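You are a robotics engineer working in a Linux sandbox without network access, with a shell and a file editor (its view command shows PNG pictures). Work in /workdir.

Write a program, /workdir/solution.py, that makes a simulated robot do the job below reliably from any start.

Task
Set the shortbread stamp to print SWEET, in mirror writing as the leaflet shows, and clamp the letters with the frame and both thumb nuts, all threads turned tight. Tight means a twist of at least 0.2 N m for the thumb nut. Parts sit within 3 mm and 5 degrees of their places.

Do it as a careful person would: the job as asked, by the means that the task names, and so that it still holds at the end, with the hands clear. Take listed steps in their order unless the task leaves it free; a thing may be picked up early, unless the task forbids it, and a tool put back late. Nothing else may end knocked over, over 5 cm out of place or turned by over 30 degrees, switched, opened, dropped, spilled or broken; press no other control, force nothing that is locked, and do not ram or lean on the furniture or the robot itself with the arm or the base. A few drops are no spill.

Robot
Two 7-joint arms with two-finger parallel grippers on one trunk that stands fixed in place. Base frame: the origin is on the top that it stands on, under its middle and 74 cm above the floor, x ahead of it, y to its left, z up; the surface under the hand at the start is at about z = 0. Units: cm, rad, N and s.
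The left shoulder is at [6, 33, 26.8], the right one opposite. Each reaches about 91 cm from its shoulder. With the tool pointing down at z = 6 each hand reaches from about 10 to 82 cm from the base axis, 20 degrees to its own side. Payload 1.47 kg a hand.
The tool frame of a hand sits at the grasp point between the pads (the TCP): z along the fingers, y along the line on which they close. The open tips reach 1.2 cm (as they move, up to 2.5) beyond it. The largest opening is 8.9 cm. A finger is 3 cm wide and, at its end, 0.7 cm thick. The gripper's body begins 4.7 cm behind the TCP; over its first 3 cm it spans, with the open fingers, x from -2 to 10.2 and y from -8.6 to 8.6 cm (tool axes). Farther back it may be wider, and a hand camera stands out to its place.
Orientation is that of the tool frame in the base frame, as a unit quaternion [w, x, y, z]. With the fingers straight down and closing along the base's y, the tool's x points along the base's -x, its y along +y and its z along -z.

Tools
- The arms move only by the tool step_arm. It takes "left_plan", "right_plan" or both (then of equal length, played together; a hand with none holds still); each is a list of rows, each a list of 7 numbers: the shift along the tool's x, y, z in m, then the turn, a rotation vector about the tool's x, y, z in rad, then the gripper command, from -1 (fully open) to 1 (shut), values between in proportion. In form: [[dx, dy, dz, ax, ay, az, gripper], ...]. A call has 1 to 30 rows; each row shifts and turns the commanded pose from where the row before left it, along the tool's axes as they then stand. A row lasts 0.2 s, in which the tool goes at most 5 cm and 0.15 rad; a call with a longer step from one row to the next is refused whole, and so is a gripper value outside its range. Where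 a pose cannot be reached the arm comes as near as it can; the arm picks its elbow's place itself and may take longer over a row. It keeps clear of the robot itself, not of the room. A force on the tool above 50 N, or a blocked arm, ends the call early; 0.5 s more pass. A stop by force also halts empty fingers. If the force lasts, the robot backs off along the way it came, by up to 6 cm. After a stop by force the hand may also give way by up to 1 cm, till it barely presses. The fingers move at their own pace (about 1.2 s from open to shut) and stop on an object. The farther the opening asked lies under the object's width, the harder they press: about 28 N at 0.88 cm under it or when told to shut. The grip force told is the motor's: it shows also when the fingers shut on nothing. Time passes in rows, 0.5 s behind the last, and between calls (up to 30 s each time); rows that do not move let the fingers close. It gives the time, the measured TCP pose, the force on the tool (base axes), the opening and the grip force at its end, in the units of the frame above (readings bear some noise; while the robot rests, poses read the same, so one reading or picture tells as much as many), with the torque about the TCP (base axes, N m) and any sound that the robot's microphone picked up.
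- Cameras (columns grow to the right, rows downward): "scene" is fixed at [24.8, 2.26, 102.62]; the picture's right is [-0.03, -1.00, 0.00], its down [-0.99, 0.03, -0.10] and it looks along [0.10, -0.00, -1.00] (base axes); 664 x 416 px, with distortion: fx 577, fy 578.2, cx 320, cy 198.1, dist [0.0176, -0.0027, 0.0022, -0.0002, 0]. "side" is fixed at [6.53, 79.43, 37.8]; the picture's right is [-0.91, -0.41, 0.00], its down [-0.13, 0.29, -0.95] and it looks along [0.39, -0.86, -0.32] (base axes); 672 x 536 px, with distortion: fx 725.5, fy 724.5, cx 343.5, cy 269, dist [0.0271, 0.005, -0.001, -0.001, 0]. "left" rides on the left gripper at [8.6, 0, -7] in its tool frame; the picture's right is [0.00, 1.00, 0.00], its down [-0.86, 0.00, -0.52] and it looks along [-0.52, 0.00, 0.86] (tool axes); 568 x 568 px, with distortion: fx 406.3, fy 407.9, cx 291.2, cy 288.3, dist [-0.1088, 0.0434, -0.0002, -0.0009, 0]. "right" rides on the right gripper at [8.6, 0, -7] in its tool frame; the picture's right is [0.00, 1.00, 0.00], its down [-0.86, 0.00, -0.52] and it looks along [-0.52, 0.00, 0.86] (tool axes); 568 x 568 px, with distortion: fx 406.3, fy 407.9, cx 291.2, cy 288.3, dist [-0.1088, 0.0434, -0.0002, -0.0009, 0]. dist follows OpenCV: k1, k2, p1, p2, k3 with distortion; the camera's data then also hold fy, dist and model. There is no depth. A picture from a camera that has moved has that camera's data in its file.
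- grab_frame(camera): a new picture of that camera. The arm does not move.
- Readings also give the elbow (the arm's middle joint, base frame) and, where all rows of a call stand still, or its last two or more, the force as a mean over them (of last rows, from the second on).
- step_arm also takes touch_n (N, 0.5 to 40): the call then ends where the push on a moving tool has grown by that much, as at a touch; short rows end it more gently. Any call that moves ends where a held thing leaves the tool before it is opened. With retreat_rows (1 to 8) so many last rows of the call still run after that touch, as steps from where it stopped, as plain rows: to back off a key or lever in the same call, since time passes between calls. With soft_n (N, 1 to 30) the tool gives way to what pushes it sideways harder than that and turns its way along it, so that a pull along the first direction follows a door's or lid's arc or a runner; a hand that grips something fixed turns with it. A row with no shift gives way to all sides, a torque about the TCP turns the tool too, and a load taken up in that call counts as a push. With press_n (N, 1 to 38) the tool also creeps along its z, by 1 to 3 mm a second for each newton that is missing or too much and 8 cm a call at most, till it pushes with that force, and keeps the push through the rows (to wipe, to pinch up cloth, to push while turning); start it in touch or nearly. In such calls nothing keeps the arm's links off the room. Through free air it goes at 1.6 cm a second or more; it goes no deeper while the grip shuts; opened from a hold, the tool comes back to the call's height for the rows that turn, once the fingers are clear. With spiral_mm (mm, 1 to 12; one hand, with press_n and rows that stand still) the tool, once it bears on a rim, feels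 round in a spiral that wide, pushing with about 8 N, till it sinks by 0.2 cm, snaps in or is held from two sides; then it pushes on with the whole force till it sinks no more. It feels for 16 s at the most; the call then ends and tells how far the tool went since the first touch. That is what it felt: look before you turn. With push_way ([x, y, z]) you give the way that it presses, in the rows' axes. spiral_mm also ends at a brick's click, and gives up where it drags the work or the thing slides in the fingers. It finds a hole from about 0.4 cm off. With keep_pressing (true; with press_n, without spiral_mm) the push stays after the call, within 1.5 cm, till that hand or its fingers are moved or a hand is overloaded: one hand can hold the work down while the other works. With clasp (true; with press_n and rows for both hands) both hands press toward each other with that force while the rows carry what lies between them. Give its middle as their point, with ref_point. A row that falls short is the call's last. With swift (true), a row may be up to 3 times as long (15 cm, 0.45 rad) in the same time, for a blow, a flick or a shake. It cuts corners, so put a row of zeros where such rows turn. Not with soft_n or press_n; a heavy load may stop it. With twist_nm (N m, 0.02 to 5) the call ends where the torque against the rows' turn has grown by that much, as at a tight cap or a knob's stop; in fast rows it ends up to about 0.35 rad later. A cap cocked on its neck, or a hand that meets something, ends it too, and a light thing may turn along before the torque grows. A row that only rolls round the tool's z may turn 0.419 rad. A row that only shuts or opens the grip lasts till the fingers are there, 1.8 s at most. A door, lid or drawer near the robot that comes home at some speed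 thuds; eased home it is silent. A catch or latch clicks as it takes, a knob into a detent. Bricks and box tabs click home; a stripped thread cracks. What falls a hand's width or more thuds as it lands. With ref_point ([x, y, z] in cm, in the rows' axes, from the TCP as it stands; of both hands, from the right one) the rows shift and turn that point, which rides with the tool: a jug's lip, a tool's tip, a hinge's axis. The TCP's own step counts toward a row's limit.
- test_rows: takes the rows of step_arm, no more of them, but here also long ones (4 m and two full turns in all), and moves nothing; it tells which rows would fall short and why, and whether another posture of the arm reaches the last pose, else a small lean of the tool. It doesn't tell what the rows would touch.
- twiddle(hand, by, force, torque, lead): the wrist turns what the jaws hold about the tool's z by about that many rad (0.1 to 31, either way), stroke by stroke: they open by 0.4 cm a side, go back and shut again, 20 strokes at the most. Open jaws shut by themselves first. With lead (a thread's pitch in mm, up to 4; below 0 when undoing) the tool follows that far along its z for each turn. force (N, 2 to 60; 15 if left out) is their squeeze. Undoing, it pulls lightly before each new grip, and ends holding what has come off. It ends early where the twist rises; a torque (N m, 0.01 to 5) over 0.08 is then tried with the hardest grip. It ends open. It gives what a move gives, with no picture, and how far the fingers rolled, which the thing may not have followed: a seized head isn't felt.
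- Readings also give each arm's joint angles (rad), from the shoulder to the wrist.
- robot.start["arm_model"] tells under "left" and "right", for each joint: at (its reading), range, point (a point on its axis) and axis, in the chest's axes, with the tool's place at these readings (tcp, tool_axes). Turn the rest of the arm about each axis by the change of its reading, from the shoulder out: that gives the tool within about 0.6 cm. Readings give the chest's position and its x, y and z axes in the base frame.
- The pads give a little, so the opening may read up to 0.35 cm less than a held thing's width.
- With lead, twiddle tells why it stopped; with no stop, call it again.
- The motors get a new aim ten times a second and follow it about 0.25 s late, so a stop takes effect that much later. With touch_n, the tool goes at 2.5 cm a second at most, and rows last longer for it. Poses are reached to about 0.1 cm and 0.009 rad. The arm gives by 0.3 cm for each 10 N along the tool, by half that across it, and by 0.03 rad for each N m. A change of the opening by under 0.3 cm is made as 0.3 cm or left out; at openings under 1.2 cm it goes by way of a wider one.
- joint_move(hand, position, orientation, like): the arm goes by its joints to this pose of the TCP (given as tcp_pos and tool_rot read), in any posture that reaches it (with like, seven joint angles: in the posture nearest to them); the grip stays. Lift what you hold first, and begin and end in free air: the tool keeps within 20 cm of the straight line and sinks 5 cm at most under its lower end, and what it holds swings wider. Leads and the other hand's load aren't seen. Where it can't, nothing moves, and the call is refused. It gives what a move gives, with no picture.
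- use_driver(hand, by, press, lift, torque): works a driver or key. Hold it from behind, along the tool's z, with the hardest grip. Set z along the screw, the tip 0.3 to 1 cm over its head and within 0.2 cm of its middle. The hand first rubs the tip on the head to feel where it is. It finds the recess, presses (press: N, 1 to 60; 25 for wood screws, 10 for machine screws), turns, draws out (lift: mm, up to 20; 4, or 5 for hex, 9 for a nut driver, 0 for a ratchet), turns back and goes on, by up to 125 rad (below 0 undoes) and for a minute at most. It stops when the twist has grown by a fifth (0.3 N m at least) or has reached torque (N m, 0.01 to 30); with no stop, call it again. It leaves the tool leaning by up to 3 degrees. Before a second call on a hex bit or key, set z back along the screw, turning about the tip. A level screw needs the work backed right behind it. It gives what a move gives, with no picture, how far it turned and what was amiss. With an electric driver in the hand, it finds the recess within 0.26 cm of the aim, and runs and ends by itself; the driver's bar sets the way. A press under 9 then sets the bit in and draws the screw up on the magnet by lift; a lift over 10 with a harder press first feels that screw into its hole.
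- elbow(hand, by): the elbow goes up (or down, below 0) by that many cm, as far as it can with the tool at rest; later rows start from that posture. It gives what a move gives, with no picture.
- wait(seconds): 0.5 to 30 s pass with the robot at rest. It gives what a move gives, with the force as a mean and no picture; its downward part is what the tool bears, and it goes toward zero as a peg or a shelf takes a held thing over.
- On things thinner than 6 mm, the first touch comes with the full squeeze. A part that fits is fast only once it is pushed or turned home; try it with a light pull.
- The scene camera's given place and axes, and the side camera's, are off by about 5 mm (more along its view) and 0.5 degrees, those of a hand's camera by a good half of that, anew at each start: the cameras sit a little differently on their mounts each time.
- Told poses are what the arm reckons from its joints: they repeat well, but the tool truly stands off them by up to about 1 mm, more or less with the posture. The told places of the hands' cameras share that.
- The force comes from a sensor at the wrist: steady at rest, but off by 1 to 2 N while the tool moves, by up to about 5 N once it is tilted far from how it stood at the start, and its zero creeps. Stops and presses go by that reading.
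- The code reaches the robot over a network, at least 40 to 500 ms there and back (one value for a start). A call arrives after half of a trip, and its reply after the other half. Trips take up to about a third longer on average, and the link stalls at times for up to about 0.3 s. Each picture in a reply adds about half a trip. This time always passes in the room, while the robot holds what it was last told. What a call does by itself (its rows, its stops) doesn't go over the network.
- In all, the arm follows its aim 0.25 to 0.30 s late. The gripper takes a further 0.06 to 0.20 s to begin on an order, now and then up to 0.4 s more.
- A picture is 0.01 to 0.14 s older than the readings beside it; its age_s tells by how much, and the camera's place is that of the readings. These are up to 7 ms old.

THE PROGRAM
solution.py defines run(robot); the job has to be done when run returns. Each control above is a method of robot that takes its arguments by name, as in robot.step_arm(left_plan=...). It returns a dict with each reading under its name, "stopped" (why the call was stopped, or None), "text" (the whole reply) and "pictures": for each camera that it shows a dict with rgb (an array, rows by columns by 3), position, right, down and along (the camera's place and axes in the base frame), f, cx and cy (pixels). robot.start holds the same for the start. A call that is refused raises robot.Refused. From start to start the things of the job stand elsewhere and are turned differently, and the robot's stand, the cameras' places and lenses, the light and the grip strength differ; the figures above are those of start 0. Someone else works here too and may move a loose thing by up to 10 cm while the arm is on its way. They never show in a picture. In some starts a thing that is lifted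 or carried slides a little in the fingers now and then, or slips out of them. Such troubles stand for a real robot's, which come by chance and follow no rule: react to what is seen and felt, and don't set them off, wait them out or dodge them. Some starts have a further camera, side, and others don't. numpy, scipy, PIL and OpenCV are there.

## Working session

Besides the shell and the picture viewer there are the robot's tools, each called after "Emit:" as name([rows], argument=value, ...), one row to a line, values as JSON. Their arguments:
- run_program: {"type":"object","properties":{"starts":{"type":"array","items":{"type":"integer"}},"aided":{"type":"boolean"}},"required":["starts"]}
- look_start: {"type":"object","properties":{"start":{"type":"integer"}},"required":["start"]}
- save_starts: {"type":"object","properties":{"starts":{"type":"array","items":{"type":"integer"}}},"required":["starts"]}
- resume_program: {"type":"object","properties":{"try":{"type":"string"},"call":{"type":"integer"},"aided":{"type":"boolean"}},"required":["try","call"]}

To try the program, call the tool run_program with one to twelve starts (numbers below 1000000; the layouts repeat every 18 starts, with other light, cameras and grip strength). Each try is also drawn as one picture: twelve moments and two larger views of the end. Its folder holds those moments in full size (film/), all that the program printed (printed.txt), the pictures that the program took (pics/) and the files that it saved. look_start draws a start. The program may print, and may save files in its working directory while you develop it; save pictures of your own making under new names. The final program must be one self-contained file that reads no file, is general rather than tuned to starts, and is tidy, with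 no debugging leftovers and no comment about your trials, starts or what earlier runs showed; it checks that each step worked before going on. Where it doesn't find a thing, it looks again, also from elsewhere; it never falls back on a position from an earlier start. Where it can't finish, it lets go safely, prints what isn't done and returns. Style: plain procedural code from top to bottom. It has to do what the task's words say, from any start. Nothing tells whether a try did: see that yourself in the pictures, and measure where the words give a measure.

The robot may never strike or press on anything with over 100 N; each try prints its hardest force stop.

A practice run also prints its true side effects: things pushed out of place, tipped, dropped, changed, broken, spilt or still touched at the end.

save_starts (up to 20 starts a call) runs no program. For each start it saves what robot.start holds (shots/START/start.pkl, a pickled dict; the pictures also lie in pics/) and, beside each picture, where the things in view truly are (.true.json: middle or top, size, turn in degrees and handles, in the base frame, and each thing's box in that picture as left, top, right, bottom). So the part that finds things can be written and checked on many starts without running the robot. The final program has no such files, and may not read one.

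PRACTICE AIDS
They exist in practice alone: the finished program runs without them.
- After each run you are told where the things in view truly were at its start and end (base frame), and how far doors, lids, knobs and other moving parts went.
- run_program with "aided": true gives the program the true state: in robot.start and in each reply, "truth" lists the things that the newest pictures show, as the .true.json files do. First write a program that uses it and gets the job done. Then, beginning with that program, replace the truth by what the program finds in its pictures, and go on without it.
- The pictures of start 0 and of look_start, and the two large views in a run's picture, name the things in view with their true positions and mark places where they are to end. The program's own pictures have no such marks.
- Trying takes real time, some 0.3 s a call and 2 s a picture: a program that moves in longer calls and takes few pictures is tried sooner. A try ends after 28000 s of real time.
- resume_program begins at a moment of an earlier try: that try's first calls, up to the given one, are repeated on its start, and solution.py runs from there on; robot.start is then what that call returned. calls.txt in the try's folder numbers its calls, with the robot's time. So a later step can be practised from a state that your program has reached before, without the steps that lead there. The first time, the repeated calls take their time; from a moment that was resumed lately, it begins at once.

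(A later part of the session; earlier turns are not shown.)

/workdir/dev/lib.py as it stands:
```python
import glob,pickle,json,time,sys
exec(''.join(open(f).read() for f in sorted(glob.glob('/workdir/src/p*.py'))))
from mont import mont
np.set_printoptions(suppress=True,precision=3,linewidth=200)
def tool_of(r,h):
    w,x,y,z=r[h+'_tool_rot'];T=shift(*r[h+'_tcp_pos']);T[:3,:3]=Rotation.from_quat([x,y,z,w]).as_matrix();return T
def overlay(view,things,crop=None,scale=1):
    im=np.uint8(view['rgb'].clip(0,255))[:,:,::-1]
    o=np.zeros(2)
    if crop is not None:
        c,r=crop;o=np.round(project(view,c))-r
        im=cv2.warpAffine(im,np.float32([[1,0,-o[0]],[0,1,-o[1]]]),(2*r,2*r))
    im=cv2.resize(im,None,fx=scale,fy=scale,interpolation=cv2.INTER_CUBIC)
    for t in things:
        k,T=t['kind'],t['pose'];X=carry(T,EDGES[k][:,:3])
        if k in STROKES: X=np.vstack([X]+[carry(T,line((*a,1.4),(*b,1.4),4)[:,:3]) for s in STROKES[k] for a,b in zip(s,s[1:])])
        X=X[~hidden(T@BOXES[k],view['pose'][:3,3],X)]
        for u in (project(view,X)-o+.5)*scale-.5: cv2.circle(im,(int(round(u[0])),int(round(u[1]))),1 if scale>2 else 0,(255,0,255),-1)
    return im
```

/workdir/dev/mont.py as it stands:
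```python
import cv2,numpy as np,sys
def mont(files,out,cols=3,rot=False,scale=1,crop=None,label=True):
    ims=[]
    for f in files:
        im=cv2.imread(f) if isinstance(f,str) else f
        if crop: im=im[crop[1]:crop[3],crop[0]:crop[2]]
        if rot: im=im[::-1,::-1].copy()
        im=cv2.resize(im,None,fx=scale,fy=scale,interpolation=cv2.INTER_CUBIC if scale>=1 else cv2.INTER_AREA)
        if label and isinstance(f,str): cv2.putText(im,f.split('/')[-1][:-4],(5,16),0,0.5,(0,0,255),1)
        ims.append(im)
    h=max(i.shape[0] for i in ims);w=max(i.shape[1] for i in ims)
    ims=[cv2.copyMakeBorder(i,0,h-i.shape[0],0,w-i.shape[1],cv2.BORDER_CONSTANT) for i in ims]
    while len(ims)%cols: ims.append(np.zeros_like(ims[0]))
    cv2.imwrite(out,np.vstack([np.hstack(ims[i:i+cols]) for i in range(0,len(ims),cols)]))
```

```bash
cd /workdir && cat src/p4_finding.py
```

```text
# ------------------------------------------------------------------- finding

MAP_STEP = 0.25
MAP = np.stack(np.meshgrid(np.arange(0, 85, MAP_STEP), np.arange(-85, 85, MAP_STEP)), axis=-1)


def edge_map(views, images, z):
    """The direction of edges at height z as seen from above, as doubled angles."""
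    total, count = np.zeros(MAP.shape, np.float32), np.full(MAP.shape[:2], 0.01, np.float32)
    for view, image in zip(views, images):
        pixels = project(view, np.dstack([MAP, np.full(count.shape, z)]))
        seen = cv2.erode(read(view["free"], pixels), np.ones((5, 5)))
        flat = np.atleast_3d(read(cv2.GaussianBlur(image, (0, 0), 0.8), pixels))
        dy, dx = np.gradient(flat, axis=(0, 1))
        doubled = np.dstack([(dy * dy - dx * dx).sum(axis=2), -2 * (dx * dy).sum(axis=2)])
        total += doubled * (seen / (length(doubled) + 0.015))[..., None]
        count += seen
    return total / count[..., None]


def likely_places(field, edges, z, count):
    """The level poses at which these edges match an edge map best."""
    middle = int(length(edges[:, :2]).max() / MAP_STEP) + 4
    field = np.pad(field, ((middle, middle), (middle, middle), (0, 0)))
    matches = []
    for yaw in np.arange(-np.pi, 0, 2 / middle):
        turned = turn(z=yaw)
        columns, rows = np.int32(np.round(carry(turned, edges[:, :3])[:, :2] / MAP_STEP)).T + middle
        x, y, _ = carry(turned, edges[:, 3:6]).T
        pattern = np.zeros((2 * middle + 1, 2 * middle + 1, 2), np.float32)
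        pattern[rows, columns] = np.c_[x * x - y * y, 2 * x * y]
        match = cv2.matchTemplate(field, cv2.GaussianBlur(pattern, (0, 0), 0.8), cv2.TM_CCORR)
        _, best, _, (column, row) = cv2.minMaxLoc(match)
        matches.append((best, shift(*MAP[row, column], z) @ turned))
    places = []
    for _, pose in sorted(matches, key=lambda match: -match[0]):
        if len(places) < count and all(length((pose - other)[:2, 3]) > 0.6 for other in places):
            places.append(pose)
    return places


def find_board(views):
    """Find the teal board; the leaflet stands at its far edge."""
    field = edge_map(views, [view["masks"]["teal"] for view in views], BOARD_TOP)
    pose = likely_places(field, EDGES["board"], BOARD_TOP, 1)[0]
    inside = carry(pose, rim(32, 7, 0, 1.0)[:, :3])
    teal = np.max([read(view["masks"]["teal"], project(view, inside)) for view in views], axis=0)
    if teal.mean() < 0.5:
        raise Setback("the work board is not to be seen")
    NOW["board"] = fit_edges(views, EDGES["board"], (), pose,
                             (0.5, 0.5, 1e-3, 1e-5, 1e-5, 0.02), (6, 4, 4))[0]


def without_leaflet(view):
    """The same view, but for the leaflet with its drawings of all the parts."""
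    return dict(view, free=view["free"] * (1 - covered(view, NOW["board"] @ LEAFLET, 0)))


def seated():
    return [thing for thing in NOW["things"] if "seat" in thing]


def shape_of(kind):
    """Edges and boxes of a thing; the block's include those of all that is seated on it."""
    parts = seated() if kind == "block" else []
    edges, boxes = EDGES[kind], BOXES[kind]
    for part in parts:
        if part["kind"] == "frame":
            edges = np.vstack([edges[edges[:, 2] > 0], moved_edges(part["seat"], EDGES["frame"])])
        elif part["kind"] in STROKES:
            in_pocket = (np.abs(edges[:, :2] - part["seat"][:2, 3]) < (0.9, 1.3)).all(axis=1)
            edges = np.vstack([edges[~in_pocket], moved_edges(part["seat"], rim(0.78, 0.88, BODY_TOP, 0.4))])
        boxes = np.vstack([boxes, solid_boxes(dict(part, pose=part["seat"]))])
    return edges, boxes


def set_pose(thing, pose):
    """Note a thing's pose; what is seated on the block goes along with it."""
    thing["pose"] = pose
    if thing["kind"] == "block":
        for part in seated():
            part["pose"] = pose @ part["seat"]


def fit_plate(views, kind, pose, blockers=()):
    """Fit the block or the frame, which may lie aslant, from a rough pose."""
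    edges, boxes = shape_of(kind)
    fits = [fit_edges(views, edges, boxes, pose @ turn(x, y), (0.5, 0.5, 0.5, 0.1, 0.1, 0.1),
                      (7, 5, 4, 3, 3, 2, 2), blockers)
            for x, y in ((0, 0), (0.3, 0), (-0.3, 0), (0, 0.15), (0, -0.15))]
    return max(fits, key=lambda fit: fit[2] * (1.03 if fit is fits[0] else 1))


def find_plate(views, kind):
    """Search the views for the block or the frame. Gives its pose, or None."""
    views = [without_leaflet(view) for view in views]
    images = [np.log(view["rgb"] + 15) for view in views]
    edges = shape_of(kind)[0]
    best, most = None, 0.5 * len(edges)
    for z in (3.2, 2.4) if kind == "block" else (2.5, 1.0, 4.5):
        for pose in likely_places(edge_map(views, images, z), edges, z, 3):
            points = carry(pose, edges[:, :3])
            view = max(views, key=lambda view: read(view["free"], project(view, points)).mean()
                       - 0.01 * length((view["pose"] - pose)[:3, 3]))
            pose, _, good = fit_plate([view], kind, pose)
            if good > most and colour_share(view, kind, pose) > 0.5:
                best, most = pose, good
        if most > 0.75 * len(edges):
            break
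    return best


def colour_share(view, kind, pose):
    """How much of a plate's top shows its own colour: the frame is grey, the bare block wooden."""
    framed = kind == "frame" or any(part["kind"] == "frame" for part in seated())
    pixels = project(view, carry(pose, rim(9.0, 1.75, 0, 0.5)[:, :3]))
    grey, wood = (read(view["masks"][name], pixels) for name in ("grey", "wood"))
    own, rival = (grey, wood) if framed else (wood, grey)
    free = read(view["free"], pixels)
    return (((own > 0.3) & (own > rival - 0.3)) * free).sum() / (free.sum() + 1)


def floor_under(points):
    """The height of the table or the board under each point."""
    on_board = (np.abs(carry(inverse(NOW["board"]), points)[..., :2]) < (33, 8)).all(axis=-1)
    return on_board * BOARD_TOP


def floors_near(point):
    """The heights of what a small thing near this point may rest on."""
    floors = set(floor_under(point + ring(1.5, 0, 8)[:, :3]))
    for block in things_of("block"):
        if over(block, point, -1.0):
            floors = {block["pose"][2, 3] - POCKET_DEPTH}
    for plate in things_of("block") + things_of("frame"):
        if over(plate, point, 1.0):
            floors.add(plate["pose"][2, 3])
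    return sorted(floors)


def small_things():
    return [thing for thing in NOW["things"] if thing["kind"] in COLOUR and "seat" not in thing]


def in_plain_view(view, point, but=None):
    """Whether a small thing at this point would be seen whole."""
    points = point + ring(1.9, 0, 12)[:, :3] @ view["pose"][:3, :3].T
    if read(view["free"], project(view, points)).min() < 0.99:
        return False
    return not any(hidden(solid_boxes(other), view["pose"][:3, 3], point[None] + (0, 0, 0.6))[0]
                   for other in all_but(but))


def still_there(view, thing):
    """Whether a view shows the thing's colour at its place."""
    patch = cut_out(view, COLOUR[thing["kind"]], thing["pose"][:3, 3], ())
    body = draw(patch, thing["kind"], thing["pose"])[..., :3].sum(axis=2) * patch["counts"]
    return (body * patch["mask"]).sum() >= 0.4 * body.sum()


def unexplained(view, known):
    """Colour and middle pixel of the patches that no known thing accounts for, largest first."""
    scale = view["focal"][0] / view["pose"][2, 3]
    open_to = view["free"]
    for thing in known:
        if thing["kind"] in COLOUR:
            open_to = open_to * (1 - covered(view, solid_boxes(thing), int(0.25 * scale)))
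    patches = []
    for colour in sorted(set(COLOUR.values())):
        mask = cv2.morphologyEx(np.uint8(view["masks"][colour] * open_to > 0.6), cv2.MORPH_CLOSE,
                                np.ones((int(0.3 * scale) + 1,) * 2))
        _, _, stats, middles = cv2.connectedComponentsWithStats(mask)
        patches += [(area, colour, tuple(middle)) for area, middle
                    in zip(stats[1:, cv2.CC_STAT_AREA] / scale ** 2, middles[1:]) if 1.3 < area < 30]
    return [patch[1:] for patch in sorted(patches, reverse=True)[:15]]


def in_hands():
    return [dict(held, pose=tool_pose(hand) @ held["pose"])
            for hand, held in NOW["held"].items() if held]


def notice(view):
    """Forget the tiles and nuts that have gone from a view and take note of new ones."""
    view = without_leaflet(view)
    for thing in small_things():
        if in_plain_view(view, thing["pose"][:3, 3], thing) and not still_there(view, thing):
            NOW["things"] = all_but(thing)
    held = in_hands()
    for colour, pixel in unexplained(view, NOW["things"] + held):
        floors = floors_near(at_height(view, pixel, 2.0))
        point = at_height(view, pixel, floors[-1] + 1.0)
        if in_plain_view(view, point):
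            thing = identify([view], colour, point, floors, NOW["things"] + held)
            if thing["misfit"] < 0.5:
                NOW["things"].append(thing)


def hands_for(point):
    """Both hands, the nearer one first."""
    return sorted(HANDS, key=lambda hand: length((shoulder(hand) - point)[:2]))


def look_at(point, distance, sides=(0,)):
    """Views from above a point, one for each sideways shift; none if no hand gets there."""
    swivel = 0.5 * np.sin(2.4 * NOW["setbacks"])
    for pitch, hand, yaw in itertools.product((0.4, 0.0), hands_for(point), (0, 0.8, -0.8, 1.6, -1.6)):
        tools = [hand_down(*point, yaw + swivel, pitch)
                 @ shift(0.39 * distance - 8.6, side, 7 - 0.92 * distance) for side in sides]
        if all(feasible(hand, tool) and finger_space(tool, WIDEST) > 0.7 for tool in tools):
            park(OTHER[hand])
            grip(hand, WIDEST)
            views = []
            for tool in tools:
                travel(hand, tool)
                views.append(look(hand))
            return views
    return []


def survey():
    """Look over the top and find the board and all the loose parts afresh."""
    rows = (41, 20, 62) if NOW["look wide"] else (41,)
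    aside = 8 * np.sin(1.7 * NOW["setbacks"])
    views = [view for y in (46, 23, 0, -23, -46) for x in rows
             for view in look_at(np.array([x, y + aside, 0]), 40)]
    if not views:
        raise Setback("no hand gets over the top")
    if not NOW["board found"]:
        find_board(views)
        NOW["board found"] = True
    pose = find_plate(views, "block")
    NOW["things"] = things_of("block") + seated() if seated() else []
    if pose is not None:
        if not seated():
            NOW["things"] = [{"kind": "block"}]
        set_pose(NOW["things"][0], max((pose, pose @ turn(z=np.pi)),
                                       key=lambda twin: letters_seen(views, twin)))
    if not things_of("frame"):
        pose = find_plate(views, "frame")
        NOW["things"] += [] if pose is None else [{"kind": "frame", "pose": pose}]
    for view in views:
        notice(view)


def letters_seen(views, pose):
    """How much of the seated tiles' colours shows where they would be with the block at a pose."""
    return sum(read(view["masks"][COLOUR[part["kind"]]],
                    project(view, carry(pose @ part["seat"], rim(0.6, 0.7, 0.9, 0.3)[:, :3]))).sum()
               for view in views for part in seated() if part["kind"] in STROKES)


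def come_to_rest(kind, pose):
    """The pose of resting on the table or the board that a measured pose comes close to, if any."""
    for rest in RESTS if kind in STROKES else RESTS[:1]:
        between = pose @ inverse(rest)
        level = resting(kind, shift(*pose[:2, 3]) @ turn(z=heading(between)) @ rest)
        if lean(between) < 0.17 and abs(level[2, 3] - pose[2, 3]) < 0.25:
            return level
    return None


def resting(kind, pose):
    """The same pose, set down on the table or the board."""
    rounding = 0.04 if kind in STROKES else 0.0
    return shift(z=floor_under(pose[:3, 3]) + rounding - underside(kind, pose)) @ pose


def in_front_of(thing):
    """The boxes of all that may hide a thing, drawn a little large."""
    others = all_but(thing, *(seated() if thing["kind"] == "block" else ())) + in_hands()
    return [part @ np.diag([1.1, 1.1, 1.1, 1] if other["kind"] in COLOUR else np.ones(4))
            for other in others for part in solid_boxes(other)]


def track(view, plate):
    """Follow a small move of the block or the frame over its support. Tells whether it is seen."""
    edges, boxes = shape_of(plate["kind"])
    fits = [fit_edges([view], edges, boxes, plate["pose"] @ shift(0, y), (0.3, 0.3, 0.03, 1e-4, 1e-4, 0.03),
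                      reaches, in_front_of(plate))
            for y, reaches in ((0, (5, 3, 2, 2)), (0.15, (10, 6, 4, 2, 2)), (-0.15, (10, 6, 4, 2, 2)))]
    pose, share, good = max(fits, key=lambda fit: fit[2])
    if share < 0.5 or good < 25:
        return False
    set_pose(plate, pose)
    return True


def inspect_plate(plate):
    """Look closely, from two sides, at the block or the frame."""
    views = look_at(plate["pose"][:3, 3], 27, (-5, 5))
    if views:
        pose, share, good = fit_plate(views, plate["kind"], plate["pose"], in_front_of(plate))
        if share > 0.5 and good > 120:
            set_pose(plate, pose)
            return views
    raise Setback(f"the {plate['kind']} is not where it was")


def inspect(point):
    """Look closely, from two sides, at the tiles and nuts around a point."""
    views = look_at(point, 19, (-6, 6))
    for block in things_of("block"):
        if over(block, point, 1.0) and not any([track(view, block) for view in views]):
            raise Setback("the block is not where it was")
    for view in views:
        notice(view)
    for thing in small_things():
        middle, colour = thing["pose"][:3, 3], COLOUR[thing["kind"]]
        if length((middle - point)[:2]) > 6:
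            continue
        if views:
            thing.update(identify(views, colour, middle, floors_near(middle), all_but(thing)))
        if not views or thing["misfit"] > 0.5:
            NOW["things"] = all_but(thing)
            continue
        level = come_to_rest(thing["kind"], thing["pose"])
        thing.update(inspected=True, level=level is not None)
        if level is not None:
            patches = [cut_out(view, colour, level[:3, 3], all_but(thing)) for view in views]
            thing["pose"] = fit_colour(patches, thing["kind"], level, ON_THE_LEVEL)


def find(kind, near):
    """The loose part of a kind that lies nearest to a point, after a close look at it."""
    for _ in range(5):
        loose = [thing for thing in things_of(kind) if "seat" not in thing]
        alike = [thing for thing in small_things()
                 if COLOUR[thing["kind"]] == COLOUR.get(kind) and "inspected" not in thing]
        if not loose + alike:
            break
        thing = min(loose or alike, key=lambda thing: length(thing["pose"][:3, 3] - near))
        if kind in COLOUR:
            inspect(thing["pose"][:3, 3])
        else:
            inspect_plate(thing)
        if any(thing is other for other in things_of(kind)):
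            return thing
    NOW["look wide"] = True
    raise Setback(f"no {name_of(kind)} is to be seen")
```

```bash
cd /workdir && cat src/p5_handling.py
```

```text
# ------------------------------------------------------ taking and putting down
# A grasp is a dict: the thing's kind, its pose in the tool frame and its width.

OPENING = 1.0   # how much wider than a thing the fingers open
SQUEEZE = 1.0   # how much narrower they are told to shut
HOVER = 3.5     # the height of the last look before going down
NUT_WIDTH = 2.55


def straight_grasp(kind, width, x, depth, twist=0.0):
    """From straight above, with the thing's origin at x and the tips that deep under it."""
    pose = shift(x, 0, finger_reach(width) - depth) @ FINGERS_DOWN @ turn(z=twist)
    return {"kind": kind, "pose": pose, "width": width}


def mounting_grasps(kind):
    """The grasps with which a part can be put on the block.

    A tile is held off the fingers' middle, so that they miss its seated neighbour.
    """
    if kind == "frame":
        return [straight_grasp(kind, 4.4, 0, depth) for depth in (0.65, 0.36)]
    if kind == "nut":
        return [straight_grasp(kind, NUT_WIDTH, 0, 0.3, np.pi / 2)]
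    return [straight_grasp(kind, 1.8, -0.8, 0.15)]


def twins(kind):
    """The turns about its own axis after which a part looks the same."""
    count = {"nut": 12, "S": 2, "frame": 2, "block": 2}.get(kind, 1)
    return [turn(z=angle) for angle in angles(count)]


def tool_for(pose, grasp):
    return pose @ inverse(grasp["pose"])


def room_for(thing, pose, grasp):
    """The open fingers' distance from all else, with the thing at a pose."""
    tool = tool_for(pose, grasp)
    return min(finger_space(raised(tool, up), grasp["width"] + OPENING, [thing]) for up in (0, 1.5))


def reaches(hand, tool):
    return feasible(hand, tool) and feasible(hand, raised(tool, HOVER + 2))


def slanted_grasps(thing, twist, pitch):
    """Grasps of a tile or nut that close along one of its directions, each with its pad contact."""
    kind, pose = thing["kind"], thing["pose"] @ turn(z=twist)
    if kind == "nut":
        width, face = NUT_WIDTH, itertools.product((-0.3, 0, 0.3), [0], np.linspace(-0.5, 0.5, 7))
    else:
        width = 1.8 if abs(np.cos(twist)) > 0.5 else 1.6
        face = itertools.product(np.linspace(-0.7, 0.7, 7), [0], np.linspace(-0.5, 1.0, 7))
    face = np.array(list(face))
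    middle = shift(*carry(pose, face.mean(axis=0)))
    middle[:3, 1:3] = np.c_[pose[:3, 1], -upward(pose)]
    middle[:3, 0] = np.cross(middle[:3, 1], middle[:3, 2])
    tip, options = finger_reach(width), []
    for x, depth in itertools.product(np.linspace(-1.2, 1.2, 13), np.linspace(-0.2, 0.7, 10)):
        tool = middle @ turn(y=pitch) @ shift(x, 0, depth - tip)
        on_pad = carry(inverse(tool) @ pose, face)
        contact = ((np.abs(on_pad[:, 0]) < 1.5) & (on_pad[:, 2] < tip - 0.1)).mean()
        tips = carry(tool, [(-1.6, 0, tip), (1.6, 0, tip)])
        on_foot = kind != "nut" and carry(inverse(pose), tips)[:, 2].min() < FOOT_TOP + 0.1
        if contact > 0.2 and not on_foot and tips[:, 2].min() > underside(kind, pose) + 0.08:
            grasp = {"kind": kind, "pose": inverse(tool) @ thing["pose"], "width": width}
            options.append((min(contact, 0.65) - 0.03 * abs(x) - 0.2 * abs(pitch), grasp))
    options.sort(key=lambda option: -option[0])
    return options[::1 + len(options) // 14]


def any_grasps(thing):
    """The best grasp of a thing from each direction, best first."""
    kind = thing["kind"]
    if kind in COLOUR:
        groups = [slanted_grasps(thing, twist, pitch) for twist in angles(12 if kind == "nut" else 4)
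                  if abs((thing["pose"] @ turn(z=twist))[2, 1]) < 0.5
                  for pitch in (0, 0.4, -0.4, -0.55)]
    else:
        width, depths = (5.0, (1.7, 1.1)) if kind == "block" else (4.4, (0.8, 0.36))
        groups = [[(0.3 * depth - 0.08 * abs(x), straight_grasp(kind, width, x, depth, twist))
                   for x in (0, 1.5, -1.5, 3, -3, 4.5, -4.5) for depth in depths] for twist in (0, np.pi)]
    least = max(0.12 - 0.06 * NOW["failures"], -0.2)
    best = []
    for group in groups:
        rooms = [room_for(thing, thing["pose"], grasp) for _, grasp in group]
        rated = [(merit + min(room, 0.45) - 0.3 * abs(tool_for(thing["pose"], grasp)[2, 1]), grasp)
                 for (merit, grasp), room in zip(group, rooms) if room > least]
        best += sorted(rated, key=lambda option: -option[0])[:1]
    return [grasp for _, grasp in sorted(best, key=lambda option: -option[0])]


def firm_under(kind, pose):
    """Whether a thing at this pose would lie well on the board or well off it."""
    half = (2.5, 2.5) if kind in COLOUR else (9.0, 1.8)
    return np.ptp(floor_under(carry(pose, rim(*half, 0, 0.8)[:, :3]))) == 0


def free_spots(thing):
    """Level poses on the board and in front of it with room for a thing, the handiest first."""
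    kind, rated = thing["kind"], []
    middle = carry(NOW["board"], (0, -3, 0)) * (1, 0.7, 1)
    for x, y in itertools.product(range(-28, 29, 2), (1, -1, -3, -5, -12, -14, -16, -18)):
        pose = resting(kind, NOW["board"] @ shift(x, y))
        if pose[0, 3] < 25 or not firm_under(kind, pose):
            continue
        boxes = solid_boxes({"kind": kind, "pose": pose})
        room = min(space_between(boxes, all_but(thing)),
                   distances(NOW["board"] @ BOXES["board"][1:], edge_points(boxes)).min() + 1)
        way = length(pose[:3, 3] - middle) + 0.6 * length((pose - thing["pose"])[:3, 3])
        if room > 1.5:
            rated.append((way - 6 * min(room, 4.5), pose))
    spots = []
    for _, pose in sorted(rated, key=lambda option: option[0]):
        if all(length((pose - other)[:2, 3]) > 3 for other in spots):
            spots.append(pose)
    return spots[:20]


def landing(hand, thing, grasp, rest, spots, suits=None):
    """A pose at which a hand can put down what it holds so, in this way of resting; or None."""
    kind = thing["kind"]
    tool = tool_for(shift(z=-underside(kind, rest)) @ rest, grasp)
    drop = max(0, 0.15 - corners(tool @ finger_boxes(grasp["width"]))[..., 2].min())
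    body = (carry(tool, HAND_BALLS[:, :3])[:, 2] - HAND_BALLS[:, 3]).min() + drop
    if body < 0.6 or abs(tool[2, 1]) > 0.3 or drop > (1.5 if kind == "nut" else 0.6):
        return None
    for spot in spots:
        yaws = angles(12 if kind in COLOUR else 2)
        poses = [resting(kind, spot @ turn(z=yaw) @ rest) for yaw in yaws]
        for pose in sorted(poses, key=lambda pose: -tool_for(pose, grasp)[1, 1]):
            let_go = shift(z=drop) @ pose
            if (reaches(hand, tool_for(let_go, grasp)) and room_for(thing, let_go, grasp) > 0.4
                    and (suits is None or suits(pose))):
                return pose
    return None


def hover_over(hand, thing, grasp):
    park(OTHER[hand])
    grip(hand, grasp["width"] + OPENING)
    travel(hand, raised(tool_for(thing["pose"], grasp), HOVER))


def sight(hand, thing):
    """Take a last look at a thing from just above it and correct its place."""
    view, kind = look(hand), thing["kind"]
    if kind not in COLOUR:
        there = track(view, thing)
    else:
        patch = cut_out(view, COLOUR[kind], thing["pose"][:3, 3], all_but(thing))
        ways = ON_THE_LEVEL[:2] if kind == "nut" else ON_THE_LEVEL
        pose = fit_colour([patch], kind, thing["pose"], ways)
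        if lean(pose) < 0.02:
            slack = (0.1, 0.1, 1e-3, 1e-5, 1e-5, 1e-5 if kind == "nut" else 0.03)
            finer, share, _ = fit_edges([view], EDGES[kind], BOXES[kind], pose, slack, (4, 3, 2, 2))
            pose = finer if share > 0.55 else pose
        there = still_there(view, thing) and length((pose - thing["pose"])[:3, 3]) < 0.6
        thing["pose"] = pose
    if not there:
        raise Setback(f"the {name_of(kind)} has moved")


def reach_round(hand, tool):
    """Lower the open fingers to a pose, feeling for anything in their way."""
    glide(hand, raised(tool, HOVER - 0.7), touch_n=4)
    if not glide(hand, tool, 0.25, touch_n=3) and length((tool_pose(hand) - tool)[:3, 3]) > 0.25:
        raise Setback("the fingers met something on their way down")


def take(hand, thing, grasp):
    hover_over(hand, thing, grasp)
    sight(hand, thing)
    tool = tool_for(thing["pose"], grasp)
    reach_round(hand, tool)
    if abs(grip(hand, grasp["width"] - SQUEEZE) - grasp["width"] + 0.05) > 0.25:
        raise Setback(f"the fingers did not shut on the {name_of(thing['kind'])} as they should")
    x, _, z = offset(tool_pose(hand), tool)[:3]
    NOW["held"][hand] = dict(grasp, pose=shift(x, 0, z) @ grasp["pose"])
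    NOW["things"] = all_but(thing)
    glide(hand, raised(NOW["aim"][hand], HOVER), 0.7)


def check_hold(hand, view):
    """See how the held thing sits in the fingers now. Gives how far it has slid and swung."""
    held = NOW["held"][hand]
    kind, tool = held["kind"], view["tool"]
    pivot = shift(*held["pose"][:3, 3])
    slides = [(0, 0)] + list(itertools.product(np.linspace(-0.3, 0.7, 11), np.linspace(-0.2, 0.2, 5)))
    poses = [tool @ shift(z=z) @ pivot @ turn(y=angle) @ inverse(pivot) @ held["pose"]
             for z, angle in slides]
    if kind in COLOUR:
        patch = cut_out(view, COLOUR[kind], poses[0][:3, 3], ())
        costs = [misfit([patch], kind, pose) * (1 + 0.2 * abs(z) + 0.8 * abs(angle))
                 for pose, (z, angle) in zip(poses, slides)]
        poses = [poses[int(np.argmin(costs))]]
    slack = np.abs(np.r_[(0.04, 0.01, 0.06) @ held["pose"][:3, :3] ** 2,
                         (0.003, 0.03, 0.005) @ held["pose"][:3, :3] ** 2])
    if kind not in STROKES:
        slack *= 3
    fits = [fit_edges([view], EDGES[kind], BOXES[kind], pose, slack, (6, 4, 3, 2, 2))
            for pose in poses[::1 + 2 * (len(poses) > 1)]]
    pose, share, _ = max(fits, key=lambda fit: fit[2] * (1.05 if fit is fits[0] else 1))
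    if share < 0.45:
        pose = poses[0]
    slid = offset(tool @ held["pose"], pose)
    held["pose"] = inverse(tool) @ pose
    return length(slid[:3]), length(slid[3:])


def release(hand, pose):
    """Open the fingers, rise clear and note that the thing now lies at this pose."""
    held, NOW["held"][hand] = NOW["held"][hand], None
    NOW["things"].append({"kind": held["kind"], "pose": pose})
    grip(hand, held["width"] + OPENING)
    glide(hand, raised(NOW["aim"][hand], HOVER), 0.7)


def put_down(hand, pose):
    """Set what a hand holds down at a pose, after a look whether the place is still free."""
    held = NOW["held"][hand]
    travel(hand, shift(z=HOVER + 1.5) @ tool_for(pose, held))
    view, planned = look(hand), tool_for(pose, held)
    check_hold(hand, view)
    notice(view)
    if space_between(solid_boxes(dict(held, pose=pose)), NOW["things"]) < 0.5:
        raise Setback("the free spot is taken")
    tool = tool_for(pose, held)
    if not feasible(hand, shift(z=0.3) @ tool):
        tool = planned
    clear = max(0.6, 0.5 + floor_under(pose[:3, 3]) - corners(load_boxes(hand, tool))[..., 2].min())
    if not glide(hand, shift(z=clear) @ tool, 0.4, touch_n=3):
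        if (tool_pose(hand) - tool)[2, 3] > clear + 0.4:
            raise Setback("something is in the way on the free spot")
    else:
        glide(hand, shift(z=-0.6) @ tool, 0.1, touch_n=2.5)
    release(hand, pose)


def relay(thing, suits):
    """Take a thing in any way that works and put it on a free spot: upright and to suit, if may be."""
    grasps = [(hand, grasp) for grasp in any_grasps(thing) for hand in hands_for(thing["pose"][:3, 3])
              if reaches(hand, tool_for(thing["pose"], grasp))]
    spots = free_spots(thing)
    rests = RESTS[:5] if thing["kind"] in STROKES else RESTS[:1]
    for rest, wish in [(RESTS[0], suits)] + [(rest, None) for rest in rests]:
        for hand, grasp in grasps[:24]:
            pose = landing(hand, thing, grasp, rest, spots, wish)
            if pose is not None:
                take(hand, thing, grasp)
                put_down(hand, pose)
                return
    raise Setback(f"the fingers cannot get at the {name_of(thing['kind'])}")


def put_aside(hand):
    """Put what a hand holds on a free spot."""
    thing = in_hands()[0]
    spots = free_spots(thing)[NOW["failures"] // 2:]
    for rest in RESTS:
        pose = landing(hand, thing, NOW["held"][hand], rest, spots)
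        if pose is not None:
            put_down(hand, pose)
            return
    raise Setback(f"there is no room to put the {name_of(thing['kind'])} down")
```

```bash
cd /workdir && cat src/p6_job.py dev/dbg.py dev/vw.py
```

```text
# ------------------------------------------------------------------- the job

TIGHTENING_NM = 0.35
TIGHT_NM = 0.26
NUT_LEAD_IN = 0.38  # how far a nut slips over its stud before the thread takes


def the_block():
    if not things_of("block"):
        NOW["look wide"] = True
        raise Setback("the block is not to be seen")
    return things_of("block")[0]


def turner(block_pose, seat):
    """The hand on a stud's side of the block."""
    return "left" if (block_pose @ seat - block_pose)[1, 3] > 0 else "right"


def nut_tool(point, yaw=0.0):
    """The tool pose for turning a nut whose middle is at this point."""
    return hand_down(*point, yaw) @ shift(z=0.08 - finger_reach(NUT_WIDTH))


def holding_tool(block, pose, seat):
    """Where the other hand can hold the block, leaning away from a stud; or None."""
    far_end = pose @ turn(z=0 if seat[0, 3] > 0 else np.pi)
    for depth, x, pitch in itertools.product((1.0, 0.35), (7.8, 9.0, 6.8), (-0.5, -0.35)):
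        tool = far_end @ hand_down(-x, 0, -depth, 0, pitch) @ shift(z=-finger_reach(5.0))
        if (finger_space(tool, 5.0 + OPENING, [block] + seated()) > 0.15
                and reaches(OTHER[turner(pose, seat)], tool)):
            return tool
    return None


def workable(block, pose):
    """Whether every step can be done with the block at this pose."""
    if pose[1, 0] > 0:
        pose = pose @ turn(z=np.pi)
    if lean(pose) > 0.025 or pose[1, 0] > -0.85 or not firm_under("block", pose):
        return False
    for kind, seat in STEPS:
        if kind != "nut":
            tool = tool_for(pose @ seat, mounting_grasps(kind)[0])
            if not any(feasible(hand, tool) for hand in HANDS):
                return False
        elif holding_tool(block, pose, seat) is None or not all(
                feasible(turner(pose, seat), nut_tool((pose @ seat)[:3, 3], yaw)) for yaw in angles(8)):
            return False
    return True


def lay_block():
    """See to it that the block lies flat where both hands can work on it."""
    for _ in range(4):
        block = the_block()
        views = inspect_plate(block)
        for part in seated():
            if part["kind"] in COLOUR and not any(still_there(view, part) for view in views):
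                NOW["things"] = all_but(part)
                raise Setback(f"the {name_of(part['kind'])} has left the block")
        if workable(block, block["pose"]):
            yaw = heading(block["pose"])
            if not seated():
                yaw = yaw % np.pi - np.pi
            set_pose(block, resting("block", shift(*block["pose"][:3, 3]) @ turn(z=yaw)))
            return
        relay(block, lambda pose: workable(block, pose))
    raise Setback("the block does not come to lie as it should")


def direct_way(thing, pose, seat):
    """A hand, a grasp and a twin of the pose with which a part goes straight to its seat; or None."""
    kind, block = thing["kind"], the_block()
    hands = [turner(block["pose"], seat)] if kind == "nut" else hands_for(pose[:3, 3])
    for hand, grasp in itertools.product(hands, mounting_grasps(kind)):
        there = tool_for(block["pose"] @ seat, grasp)
        if not reaches(hand, there):
            continue
        rated = []
        for twin in twins(kind):
            tool, room = tool_for(pose @ twin, grasp), room_for(thing, pose @ twin, grasp)
            if room > 0.2 and reaches(hand, tool):
                roll = abs(posture(hand, tool)[6] - posture(hand, there)[6])
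                rated.append((0.05 * roll - min(room, 0.8), pose @ twin))
        if rated:
            return hand, grasp, min(rated, key=lambda option: option[0])[1]
    return None


def line_up(hand, seat, rise):
    """Bring the held part near its seat and see both in one picture.

    rise is the height over the seat at which it may first touch. Gives the tool pose
    that seats it, or None if it has slid too far in the fingers for that.
    """
    block, held = the_block(), NOW["held"][hand]
    # The frame would hide the block, so it waits on the robot's side of it.
    aside = -5.0 * np.sign(block["pose"][0, 1]) if held["kind"] == "frame" else 0.0
    wait = 2.2 if held["kind"] in STROKES else 1.5
    travel(hand, tool_for(block["pose"] @ shift(0, aside, rise + wait) @ seat, held))
    view = look(hand)
    slid, swung = check_hold(hand, view)
    if not track(view, block):
        raise Setback("the block is not where it was")
    tool = tool_for(block["pose"] @ seat, held)
    in_the_way = held["kind"] in STROKES and finger_space(tool, held["width"]) < 0.05
    if slid > 0.7 or swung > 0.2 or in_the_way:
        return None
    glide(hand, shift(z=rise + wait) @ tool, 1.0)
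    return tool


def feel_in(hand, tool, rise, play_cm):
    """Lower a part to its seat; where it meets a rim, feel for the opening. Tells whether it is in."""
    if glide(hand, shift(z=rise + 0.4) @ tool, 0.3, touch_n=2.5):
        glide(hand, shift(z=-0.5) @ tool, 0.1, touch_n=2)
    for radius in (3, 5, 5):
        height = (tool_pose(hand) - tool)[2, 3]
        if height < play_cm or height > rise + 0.8:
            break
        play(hand, [np.zeros(6)], press_n=6, spiral_mm=radius, push_way=(-tool[2, :3]).tolist())
    miss = (tool_pose(hand) - tool)[:3, 3]
    return -0.45 < miss[2] < play_cm and length(miss[:2]) < 0.9


def insert(hand, seat):
    """Put the held part on the block; a nut gets its first half turn."""
    held, block = NOW["held"][hand], the_block()
    if held["kind"] == "nut":
        seat = shift(seat[0, 3], 0, STUD_HEIGHT - NUT_LEAD_IN + NUT_HALF)
        rise, play_cm = NUT_LEAD_IN, 0.2
    else:
        rise, play_cm = (POCKET_DEPTH, 0.45) if held["kind"] in STROKES else (2.0, 0.6)
    tool = line_up(hand, seat, rise)
    if tool is None or not feel_in(hand, tool, rise, play_cm):
        glide(hand, raised(NOW["aim"][hand], HOVER), 0.7)
        put_aside(hand)
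        return
    if held["kind"] == "nut":
        down = -held["pose"][:3, 2]
        play(hand, [np.r_[0, 0, 0, 0.14 * down]] * 26, press_n=4, push_way=down.tolist(),
             ref_point=held["pose"][:3, 3].tolist())
    pose = tool_pose(hand) @ held["pose"]
    if held["kind"] == "frame":
        # Feeling for the studs may have drawn the block along.
        set_pose(block, shift(*(pose - block["pose"])[:2, 3]) @ block["pose"])
        pose = block["pose"] @ seat
    release(hand, pose)


def twist_borne(hand):
    """Shut the fingers on the nut, turn it a little and give the greatest twist that it bears."""
    settle()
    free, most = reading(hand, "ft_torque")[2], 0.0
    grip(hand, NUT_WIDTH - SQUEEZE)
    for _ in range(16):
        glide(hand, NOW["aim"][hand] @ turn(z=0.02))
        most = max(most, reading(hand, "ft_torque")[2] - free)
        if most > TIGHT_NM:
            break
    grip(hand, NUT_WIDTH + OPENING)
    return most


def twiddle(hand, by):
    """Screw the nut between the fingers down or up. Tells whether the twist stopped that."""
    NOW["reply"] = NOW["robot"].twiddle(hand=hand, by=by, force=15, torque=TIGHTENING_NM + 0.3 * (by < 0),
                                        lead=THREAD_MM * float(np.sign(by)))
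    NOW["aim"][hand] = tool_pose(hand)
    NOW["gap"][hand] = float(reading(hand, "finger_gap"))
    return bool(NOW["reply"]["stopped"])


def tighten(nut, seat):
    """Screw a nut that sits on its stud down and tight while the other hand holds the block."""
    block = the_block()
    hand = turner(block["pose"], seat)
    helper, holding = OTHER[hand], holding_tool(block, block["pose"], seat)
    if holding is None:
        raise Setback("there is no room to hold the block")
    home = (block["pose"] @ seat)[:3, 3]
    nut["pose"] = shift(*home[:2], np.clip(nut["pose"][2, 3], home[2], home[2] + 0.65))
    park(helper)
    grip(hand, NUT_WIDTH + OPENING)
    travel(hand, raised(nut_tool(nut["pose"][:3, 3]), HOVER))
    grip(helper, 5.0 + OPENING)
    travel(helper, raised(holding, HOVER))
    reach_round(helper, holding)
    if abs(grip(helper, 5.0 - SQUEEZE) - 5.0) > 0.35:
        raise Setback("the fingers did not shut on the block as they should")
    sight(hand, nut)
    reach_round(hand, nut_tool(nut["pose"][:3, 3]))
    for _ in range(8):
        left = tool_pose(hand)[2, 3] - nut_tool(home)[2, 3]
        if left < -0.35:
            break
        if twiddle(hand, 15.0):
            if reading(hand, "joint angles")[6] > 2.5:
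                glide(hand, NOW["aim"][hand] @ turn(z=-0.7))
            if twist_borne(hand) > TIGHT_NM:
                nut["tight"] = True
                break
    if "tight" in nut and tool_pose(hand)[2, 3] - nut_tool(home)[2, 3] > 0.3:
        # It has jammed well above the frame: loosen it, so that it can be started anew.
        del nut["tight"]
        twiddle(hand, -8.0)
    nut["pose"] = shift(z=tool_pose(hand)[2, 3] - nut_tool(nut["pose"][:3, 3])[2, 3]) @ nut["pose"]
    for each, width in ((hand, NUT_WIDTH), (helper, 5.0)):
        grip(each, width + OPENING)
        glide(each, raised(NOW["aim"][each], HOVER), 0.7)
    park(helper)


def mount(kind, seat):
    """Do one step of the leaflet, until a close look shows the part in its seat."""
    for _ in range(8):
        thing = find(kind, (the_block()["pose"] @ seat)[:3, 3])
        place = the_block()["pose"] @ seat
        miss = min((offset(place, thing["pose"] @ twin) for twin in twins(kind)),
                   key=lambda miss: abs(miss[5]))
        if kind == "nut" and length(miss[:2]) < 0.4 and length(miss[3:5]) < 0.25:
            if "tight" not in thing or miss[2] > 0.25:
                thing.pop("tight", None)
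                tighten(thing, seat)
                continue
        elif length(miss[:2]) > 0.3 or abs(miss[2]) > 0.3 or length(miss[3:]) > (0.03 if kind == "frame" else 0.15):
            upright = lean(thing["pose"]) < 0.03 and thing.get("level", True)
            way = direct_way(thing, thing["pose"], seat) if upright else None
            if way is None:
                relay(thing, lambda pose: direct_way(thing, pose, seat) is not None)
            else:
                hand, grasp, thing["pose"] = way
                take(hand, thing, grasp)
                insert(hand, seat)
            continue
        thing.update(pose=place, seat=seat)
        return
    raise Setback(f"the {name_of(kind)} does not go into its seat")


def steps_left():
    return [(kind, seat) for kind, seat in STEPS if not any(part["seat"] is seat for part in seated())]


def clear_hands():
    """Free both hands: open and lift the empty ones, and put aside what the others hold."""
    for hand in HANDS:
        if corners(load_boxes(hand, NOW["aim"][hand]))[..., 2].min() < 6:
            if not NOW["held"][hand]:
                grip(hand, min(WIDEST, max(NOW["gap"][hand], float(reading(hand, "finger_gap")) + 0.6)))
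            glide(hand, raised(NOW["aim"][hand], HOVER + 1), 0.7)
    for hand in sorted(HANDS, key=lambda hand: NOW["held"][hand] is not None):
        if NOW["held"][hand]:
            put_aside(hand)
        park(hand)


def let_go():
    """As a last resort, lower what is held until it bears on something and leave it there."""
    for hand in HANDS:
        if NOW["held"][hand]:
            NOW["held"][hand] = None
            glide(hand, shift(z=2 - NOW["aim"][hand][2, 3]) @ NOW["aim"][hand], 0.3, touch_n=3)
            grip(hand, float(reading(hand, "finger_gap")) + OPENING)
            glide(hand, raised(NOW["aim"][hand], 10))


def begin(robot):
    """Take in what the start tells about the arms and their cameras."""
    start = robot.start
    chest = shift(*start["chest position"])
    chest[:3, :3] = np.transpose(start["chest axes"])
    NOW.update({"robot": robot, "reply": start, "arms": start["arm_model"], "chest": chest,
                "things": [], "held": dict.fromkeys(HANDS), "gap": dict.fromkeys(HANDS, WIDEST),
                "aim": {}, "told mount": {}, "mount": {}, "mount fit": dict.fromkeys(HANDS, 0.6),
                "cast": {}, "setbacks": 0, "failures": 0, "look wide": False,
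                # Until it is found, the board is thought of as far out of the way.
                "board": shift(300) @ turn(z=-np.pi / 2), "board found": False})
    for hand in HANDS:
        picture = start["pictures"][hand]
        NOW["aim"][hand] = tool_pose(hand)
        NOW["mount"][hand] = NOW["told mount"][hand] = inverse(tool_pose(hand)) @ told_pose(picture)
        NOW["cast"][hand] = colour_cast(picture)
        refine_mount(hand, picture)


def run(robot):
    begin(robot)
    # "failures" counts the setbacks since the last step that worked.
    while steps_left() and NOW["failures"] < 8 and NOW["setbacks"] < 30:
        try:
            clear_hands()
            survey()
            lay_block()
            for kind, seat in steps_left():
                mount(kind, seat)
                NOW.update({"failures": 0, "look wide": False})
        except (Setback, robot.Refused) as trouble:
            print(f"Looking again: {trouble}.")
            NOW["failures"] += 1
            NOW["setbacks"] += 1
    try:
        clear_hands()
    except (Setback, robot.Refused):
        let_go()
    if steps_left():
        print("Not done: " + ", ".join(name_of(kind) for kind, _ in steps_left()) + ".")
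    else:
        print("The stamp is set to print SWEET; the frame is on and both nuts are tight.")


# ---- development only
import pickle, time
np.set_printoptions(suppress=True, precision=2, linewidth=200)
LOG = []
OUT = open("trace.txt", "w")
def say(*a): print(NOW["reply"].get("clock"), *a, file=OUT, flush=True)
def D(o): return o * (1, 1, 1, 57.3, 57.3, 57.3)
def P(p): return None if p is None else np.r_[p[:3, 3], np.degrees([heading(p), lean(p)])]
STACK = []
def spy(name, after=None, before=None):
    f = globals()[name]
    def g(*a, **k):
        STACK.append(name); b = before(*a, **k) if before else None
        try: r = f(*a, **k)
        except Setback as e:
            if not getattr(e, "said", 0): say("SETBACK", "/".join(STACK), e); e.said = 1
            raise
        finally: STACK.pop()
        if after: say(name, *after(r, b, *a, **k))
        return r
    globals()[name] = g
_hand_view = hand_view
def hand_view(hand, picture):
    v = _hand_view(hand, picture)
    LOG.append(dict(hand=hand, picture=picture, reply={k: x for k, x in NOW["reply"].items() if k != "pictures"}, truth=NOW.get("truth"), tag="/".join(STACK),
                    things=[dict(x) for x in NOW["things"]], held={h: x and dict(x) for h, x in NOW["held"].items()}))
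    return v
def TH(ts): return "; ".join(f"{t['kind']} {P(t['pose']).round(1)} {t.get('misfit', 0):.2f}" for t in ts).replace("  ", " ").replace("  ", " ")
def IX(): return f"#{len(LOG) - 1}"
spy("survey", lambda r, b: (IX(), TH([t for t in NOW["things"] if "seat" not in t])))
spy("find", lambda r, b, k, n: (IX(), TH([r]), r.get("level"), (r["pose"][:3, 3] - n) if length(r["pose"][:3, 3] - n) < 2 else ""))
spy("inspect_plate", lambda r, b, p: (IX(), p["kind"], P(p["pose"])))
spy("sight", lambda r, b, h, t: (IX(), D(offset(b, t["pose"]))), lambda h, t: t["pose"])
spy("track", lambda r, b, v, t: (IX(), r, D(offset(b, t["pose"]))), lambda v, t: t["pose"])
spy("check_hold", lambda r, b, h, v: (IX(), D(offset(b, NOW["held"][h]["pose"]))), lambda h, v: NOW["held"][h]["pose"])
spy("take", lambda r, b, h, t, g: (h, t["kind"], "gap", reading(h, "finger_gap"), reading(h, "grasp_force"), g["pose"][:3, 3], "q7", reading(h, "joint angles")[6]))
spy("put_down", lambda r, b, h, p: (h, P(p)))
spy("feel_in", lambda r, b, h, t, *a: (r, D(offset(t, tool_pose(h)))))
spy("twist_borne", lambda r, b, h: (round(r, 2), tool_pose(h)[:3, 3]))
for n in ("relay", "put_aside", "line_up", "insert", "tighten", "inspect", "clear_hands", "lay_block", "reach_round", "park"): spy(n)
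class Spy:
    def __init__(s, r): s.r = r; s.start = r.start; s.Refused = r.Refused
    def __getattr__(s, name):
        def call(**kw):
            try: out = getattr(s.r, name)(**kw)
            except s.Refused as e:
                say("   REFUSED", name, e); raise
            if out.get("truth"): NOW["truth"] = out["truth"]
            extra = " | ".join(l for l in out["text"].split("\n") if not l.startswith(("clock", "left_", "right_", "chest", "left joints", "right joints", "taken")))
            extra = extra.replace("the force on the tool changed by as much as was asked; the commanded pose now lies on the row's line, as far along as the tool got", "touch").replace("; the commanded pose is now the measured one", "")
            if extra and not (extra.endswith("touch") and STACK[-1:] in (["feel_in"], ["put_down"])): say("   >", STACK[-1:], name, extra[:300])
            return out
        return call
_run = run
def run(robot):
    t0 = time.time()
    try: _run(Spy(robot))
    finally:
        say("real", round(time.time() - t0), "cpu", round(time.process_time()))
        pickle.dump(dict(log=LOG, now={k: v for k, v in NOW.items() if k not in ("robot", "reply")}), open("log.pkl", "wb"))
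from lib import *
def load(run):
    f=sorted(glob.glob(f'/workdir/runs/{run}*/log.pkl'))[-1];d=pickle.load(open(f,'rb'));NOW.update(d['now']);return d['log']
def V(l):
    NOW['reply']=l['reply'];return hand_view(l['hand'],l['picture'])
def allthings(l,v):
    return l.get('things',[])+[dict(t,pose=v['tool']@t['pose']) for h,t in l.get('held',{}).items() if t and h==l['hand']]
```

```bash
cd /workdir && cat dev/t7.py dev/t8.py dev/lib.py dev/lay.py; ls runs
```

```text
from lib import *
NAME={'red':'S','blue':'W','yellow':'E','green':'T','orange':'A','purple':'L','thumb':'nut'}
Z={}
for f in sorted(glob.glob('/workdir/runs/00[78]*/log.pkl')):
    d=pickle.load(open(f,'rb'));NOW.update(d['now'])
    if 'start' in d['now']:
        S=d['now']['start'];NOW['mount']={h:calibrate(S['pictures'][h],tool_of(S,h),WIDEST)[0] for h in HANDS}
    for l in d['log'][4 if 'start' in d['now'] else 0:]:
        NOW['reply']=l['reply'];v=hand_view(l['hand'],l['picture']);ch=chroma_of(l['picture']['rgb'])-NOW['cast'][l['hand']];allc=0
        for t in l['truth']:
            k=NAME.get(t['name'].split()[0])
            if not k: continue
            T=shift(*t['centre'])@turn(z=np.radians(t['yaw']));allc=allc+covered(v,(T@box(1.8,1.8,1.8))[None],2)
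            if t['tilt'] or t['centre'][2]>2.3: continue
            sc=406/length(v['pose'][:3,3]-T[:3,3]);e=int(.12*sc)+1
            m=cv2.erode(covered(v,T@BOXES[k][:2] if k!='nut' else (T@box(.85,.85,(.54,.55)))[None],0),np.ones((2*e+1,)*2))*v['free']
            if k!='nut': m*=1-covered(v,T@BOXES[k][2:],e)
            Z.setdefault(k,[]).append(ch[m>.5])
        g=covered(v,(NOW['board']@box(38,(-22,7),(-.8,0)))[None],0)*v['free']*(allc==0)
        Z.setdefault('bg',[]).append(ch[g>.5][::20])
pickle.dump({k:np.vstack(z) for k,z in Z.items()},open('chroma.pkl','wb'))
from lib import *
Z=pickle.load(open('chroma.pkl','rb'));im=np.zeros((900,900,3));f=lambda c:(np.array(c)+(1.3,2.0))*300
cols=dict(S=(0,0,255),W=(255,80,0),E=(0,255,255),T=(0,255,0),A=(0,120,255),L=(255,0,200),nut=(200,200,0),bg=(200,200,200))
for k,z in Z.items():
    H=np.histogram2d(*f(z).T[::-1],bins=225,range=[[0,900]]*2)[0];H=np.log1p(H/H.max()*(3000 if k=='bg' else 100));H/=H.max()
    im+=cv2.resize(H,(900,900),interpolation=0)[...,None]*cols[k]
    away={n:np.min([length(z-o) for o in t],axis=0) for n,t in CHROMA.items()};b=np.argmin(list(away.values()),0)
    print(k,{n:round(float((b==i).mean()),4) for i,n in enumerate(away) if (b==i).mean()>.0005})
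im=np.uint8(im.clip(0,255))
for n,t in CHROMA.items():
    for o in t: cv2.putText(im,'+'+n[:2],tuple((f(o)+(-5,4)).astype(int).tolist()),0,.4,(255,255,255))
for x in np.arange(-1,1.6,.5): im[::6,int(f((x,0))[0])]=255
for y in np.arange(-1.5,1,.5): im[int(f((0,y))[1]),::6]=255
cv2.imwrite('m1.png',im)
import glob,pickle,json,time,sys
exec(''.join(open(f).read() for f in sorted(glob.glob('/workdir/src/p*.py'))))
from mont import mont
np.set_printoptions(suppress=True,precision=3,linewidth=200)
def tool_of(r,h):
    w,x,y,z=r[h+'_tool_rot'];T=shift(*r[h+'_tcp_pos']);T[:3,:3]=Rotation.from_quat([x,y,z,w]).as_matrix();return T
def overlay(view,things,crop=None,scale=1):
    im=np.uint8(view['rgb'].clip(0,255))[:,:,::-1]
    o=np.zeros(2)
    if crop is not None:
        c,r=crop;o=np.round(project(view,c))-r
        im=cv2.warpAffine(im,np.float32([[1,0,-o[0]],[0,1,-o[1]]]),(2*r,2*r))
    im=cv2.resize(im,None,fx=scale,fy=scale,interpolation=cv2.INTER_CUBIC)
    for t in things:
        k,T=t['kind'],t['pose'];X=carry(T,EDGES[k][:,:3])
        if k in STROKES: X=np.vstack([X]+[carry(T,line((*a,1.4),(*b,1.4),4)[:,:3]) for s in STROKES[k] for a,b in zip(s,s[1:])])
        X=X[~hidden(T@BOXES[k],view['pose'][:3,3],X)]
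        for u in (project(view,X)-o+.5)*scale-.5: cv2.circle(im,(int(round(u[0])),int(round(u[1]))),1 if scale>2 else 0,(255,0,255),-1)
    return im
import json,glob,pickle,sys
def truth(s):
    d={}
    for f in sorted(glob.glob(f'/workdir/shots/{s}/pics/*.true.json')):
        for t in json.load(open(f))['things']:
            d[(t['name'],tuple(t['centre']))]=t
    return sorted(d.values(),key=lambda t:t['name'])
if __name__=='__main__':
  for s in (map(int,sys.argv[1:]) if len(sys.argv)>1 else range(18)):
    st=pickle.load(open(f'shots/{s}/start.pkl','rb'))
    print('==',s,st['left_tcp_pos'],st['right_tcp_pos'],st['chest position'],list(st['pictures']), st['pictures']['left']['f'],st['pictures']['left']['rgb'].shape)
    for t in truth(s):
        print('  ',t['name'].ljust(20),t['centre'],t['size'],t['yaw'],t['tilt'],t['foot_top_z'],{k:v for k,v in t.items() if k not in('name','centre','size','yaw','tilt','foot_top_z','box')} or '')
002_start14
003_start0
004_start2
005_start2
007_start360
007_start361
007_start363
007_start367
007_start369
007_start370
007_start371
007_start373
007_start374
007_start375
007_start376
007_start377
008_start6
009_start6
010_start6
011_start6
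012_start6
```

```bash
cd /workdir && sed -i 's/return \[straight_grasp(kind, NUT_WIDTH, 0, 0.3, np.pi \/ 2)\]/return [straight_grasp(kind, NUT_WIDTH, 0, 0.3, -np.pi \/ 2)]/; s/(1 + 0.2 \* abs(z) + 0.8 \* abs(angle))/(1 + 0.2 * abs(z) + 2.0 * abs(angle))/' src/p5_handling.py && cat > dev/mk.sh <<'E'
cd /workdir; cat src/p*.py dev/dbg.py > solution.py; python -m pyflakes solution.py
E
sh dev/mk.sh
```

```text
python3.13: No module named pyflakes
```

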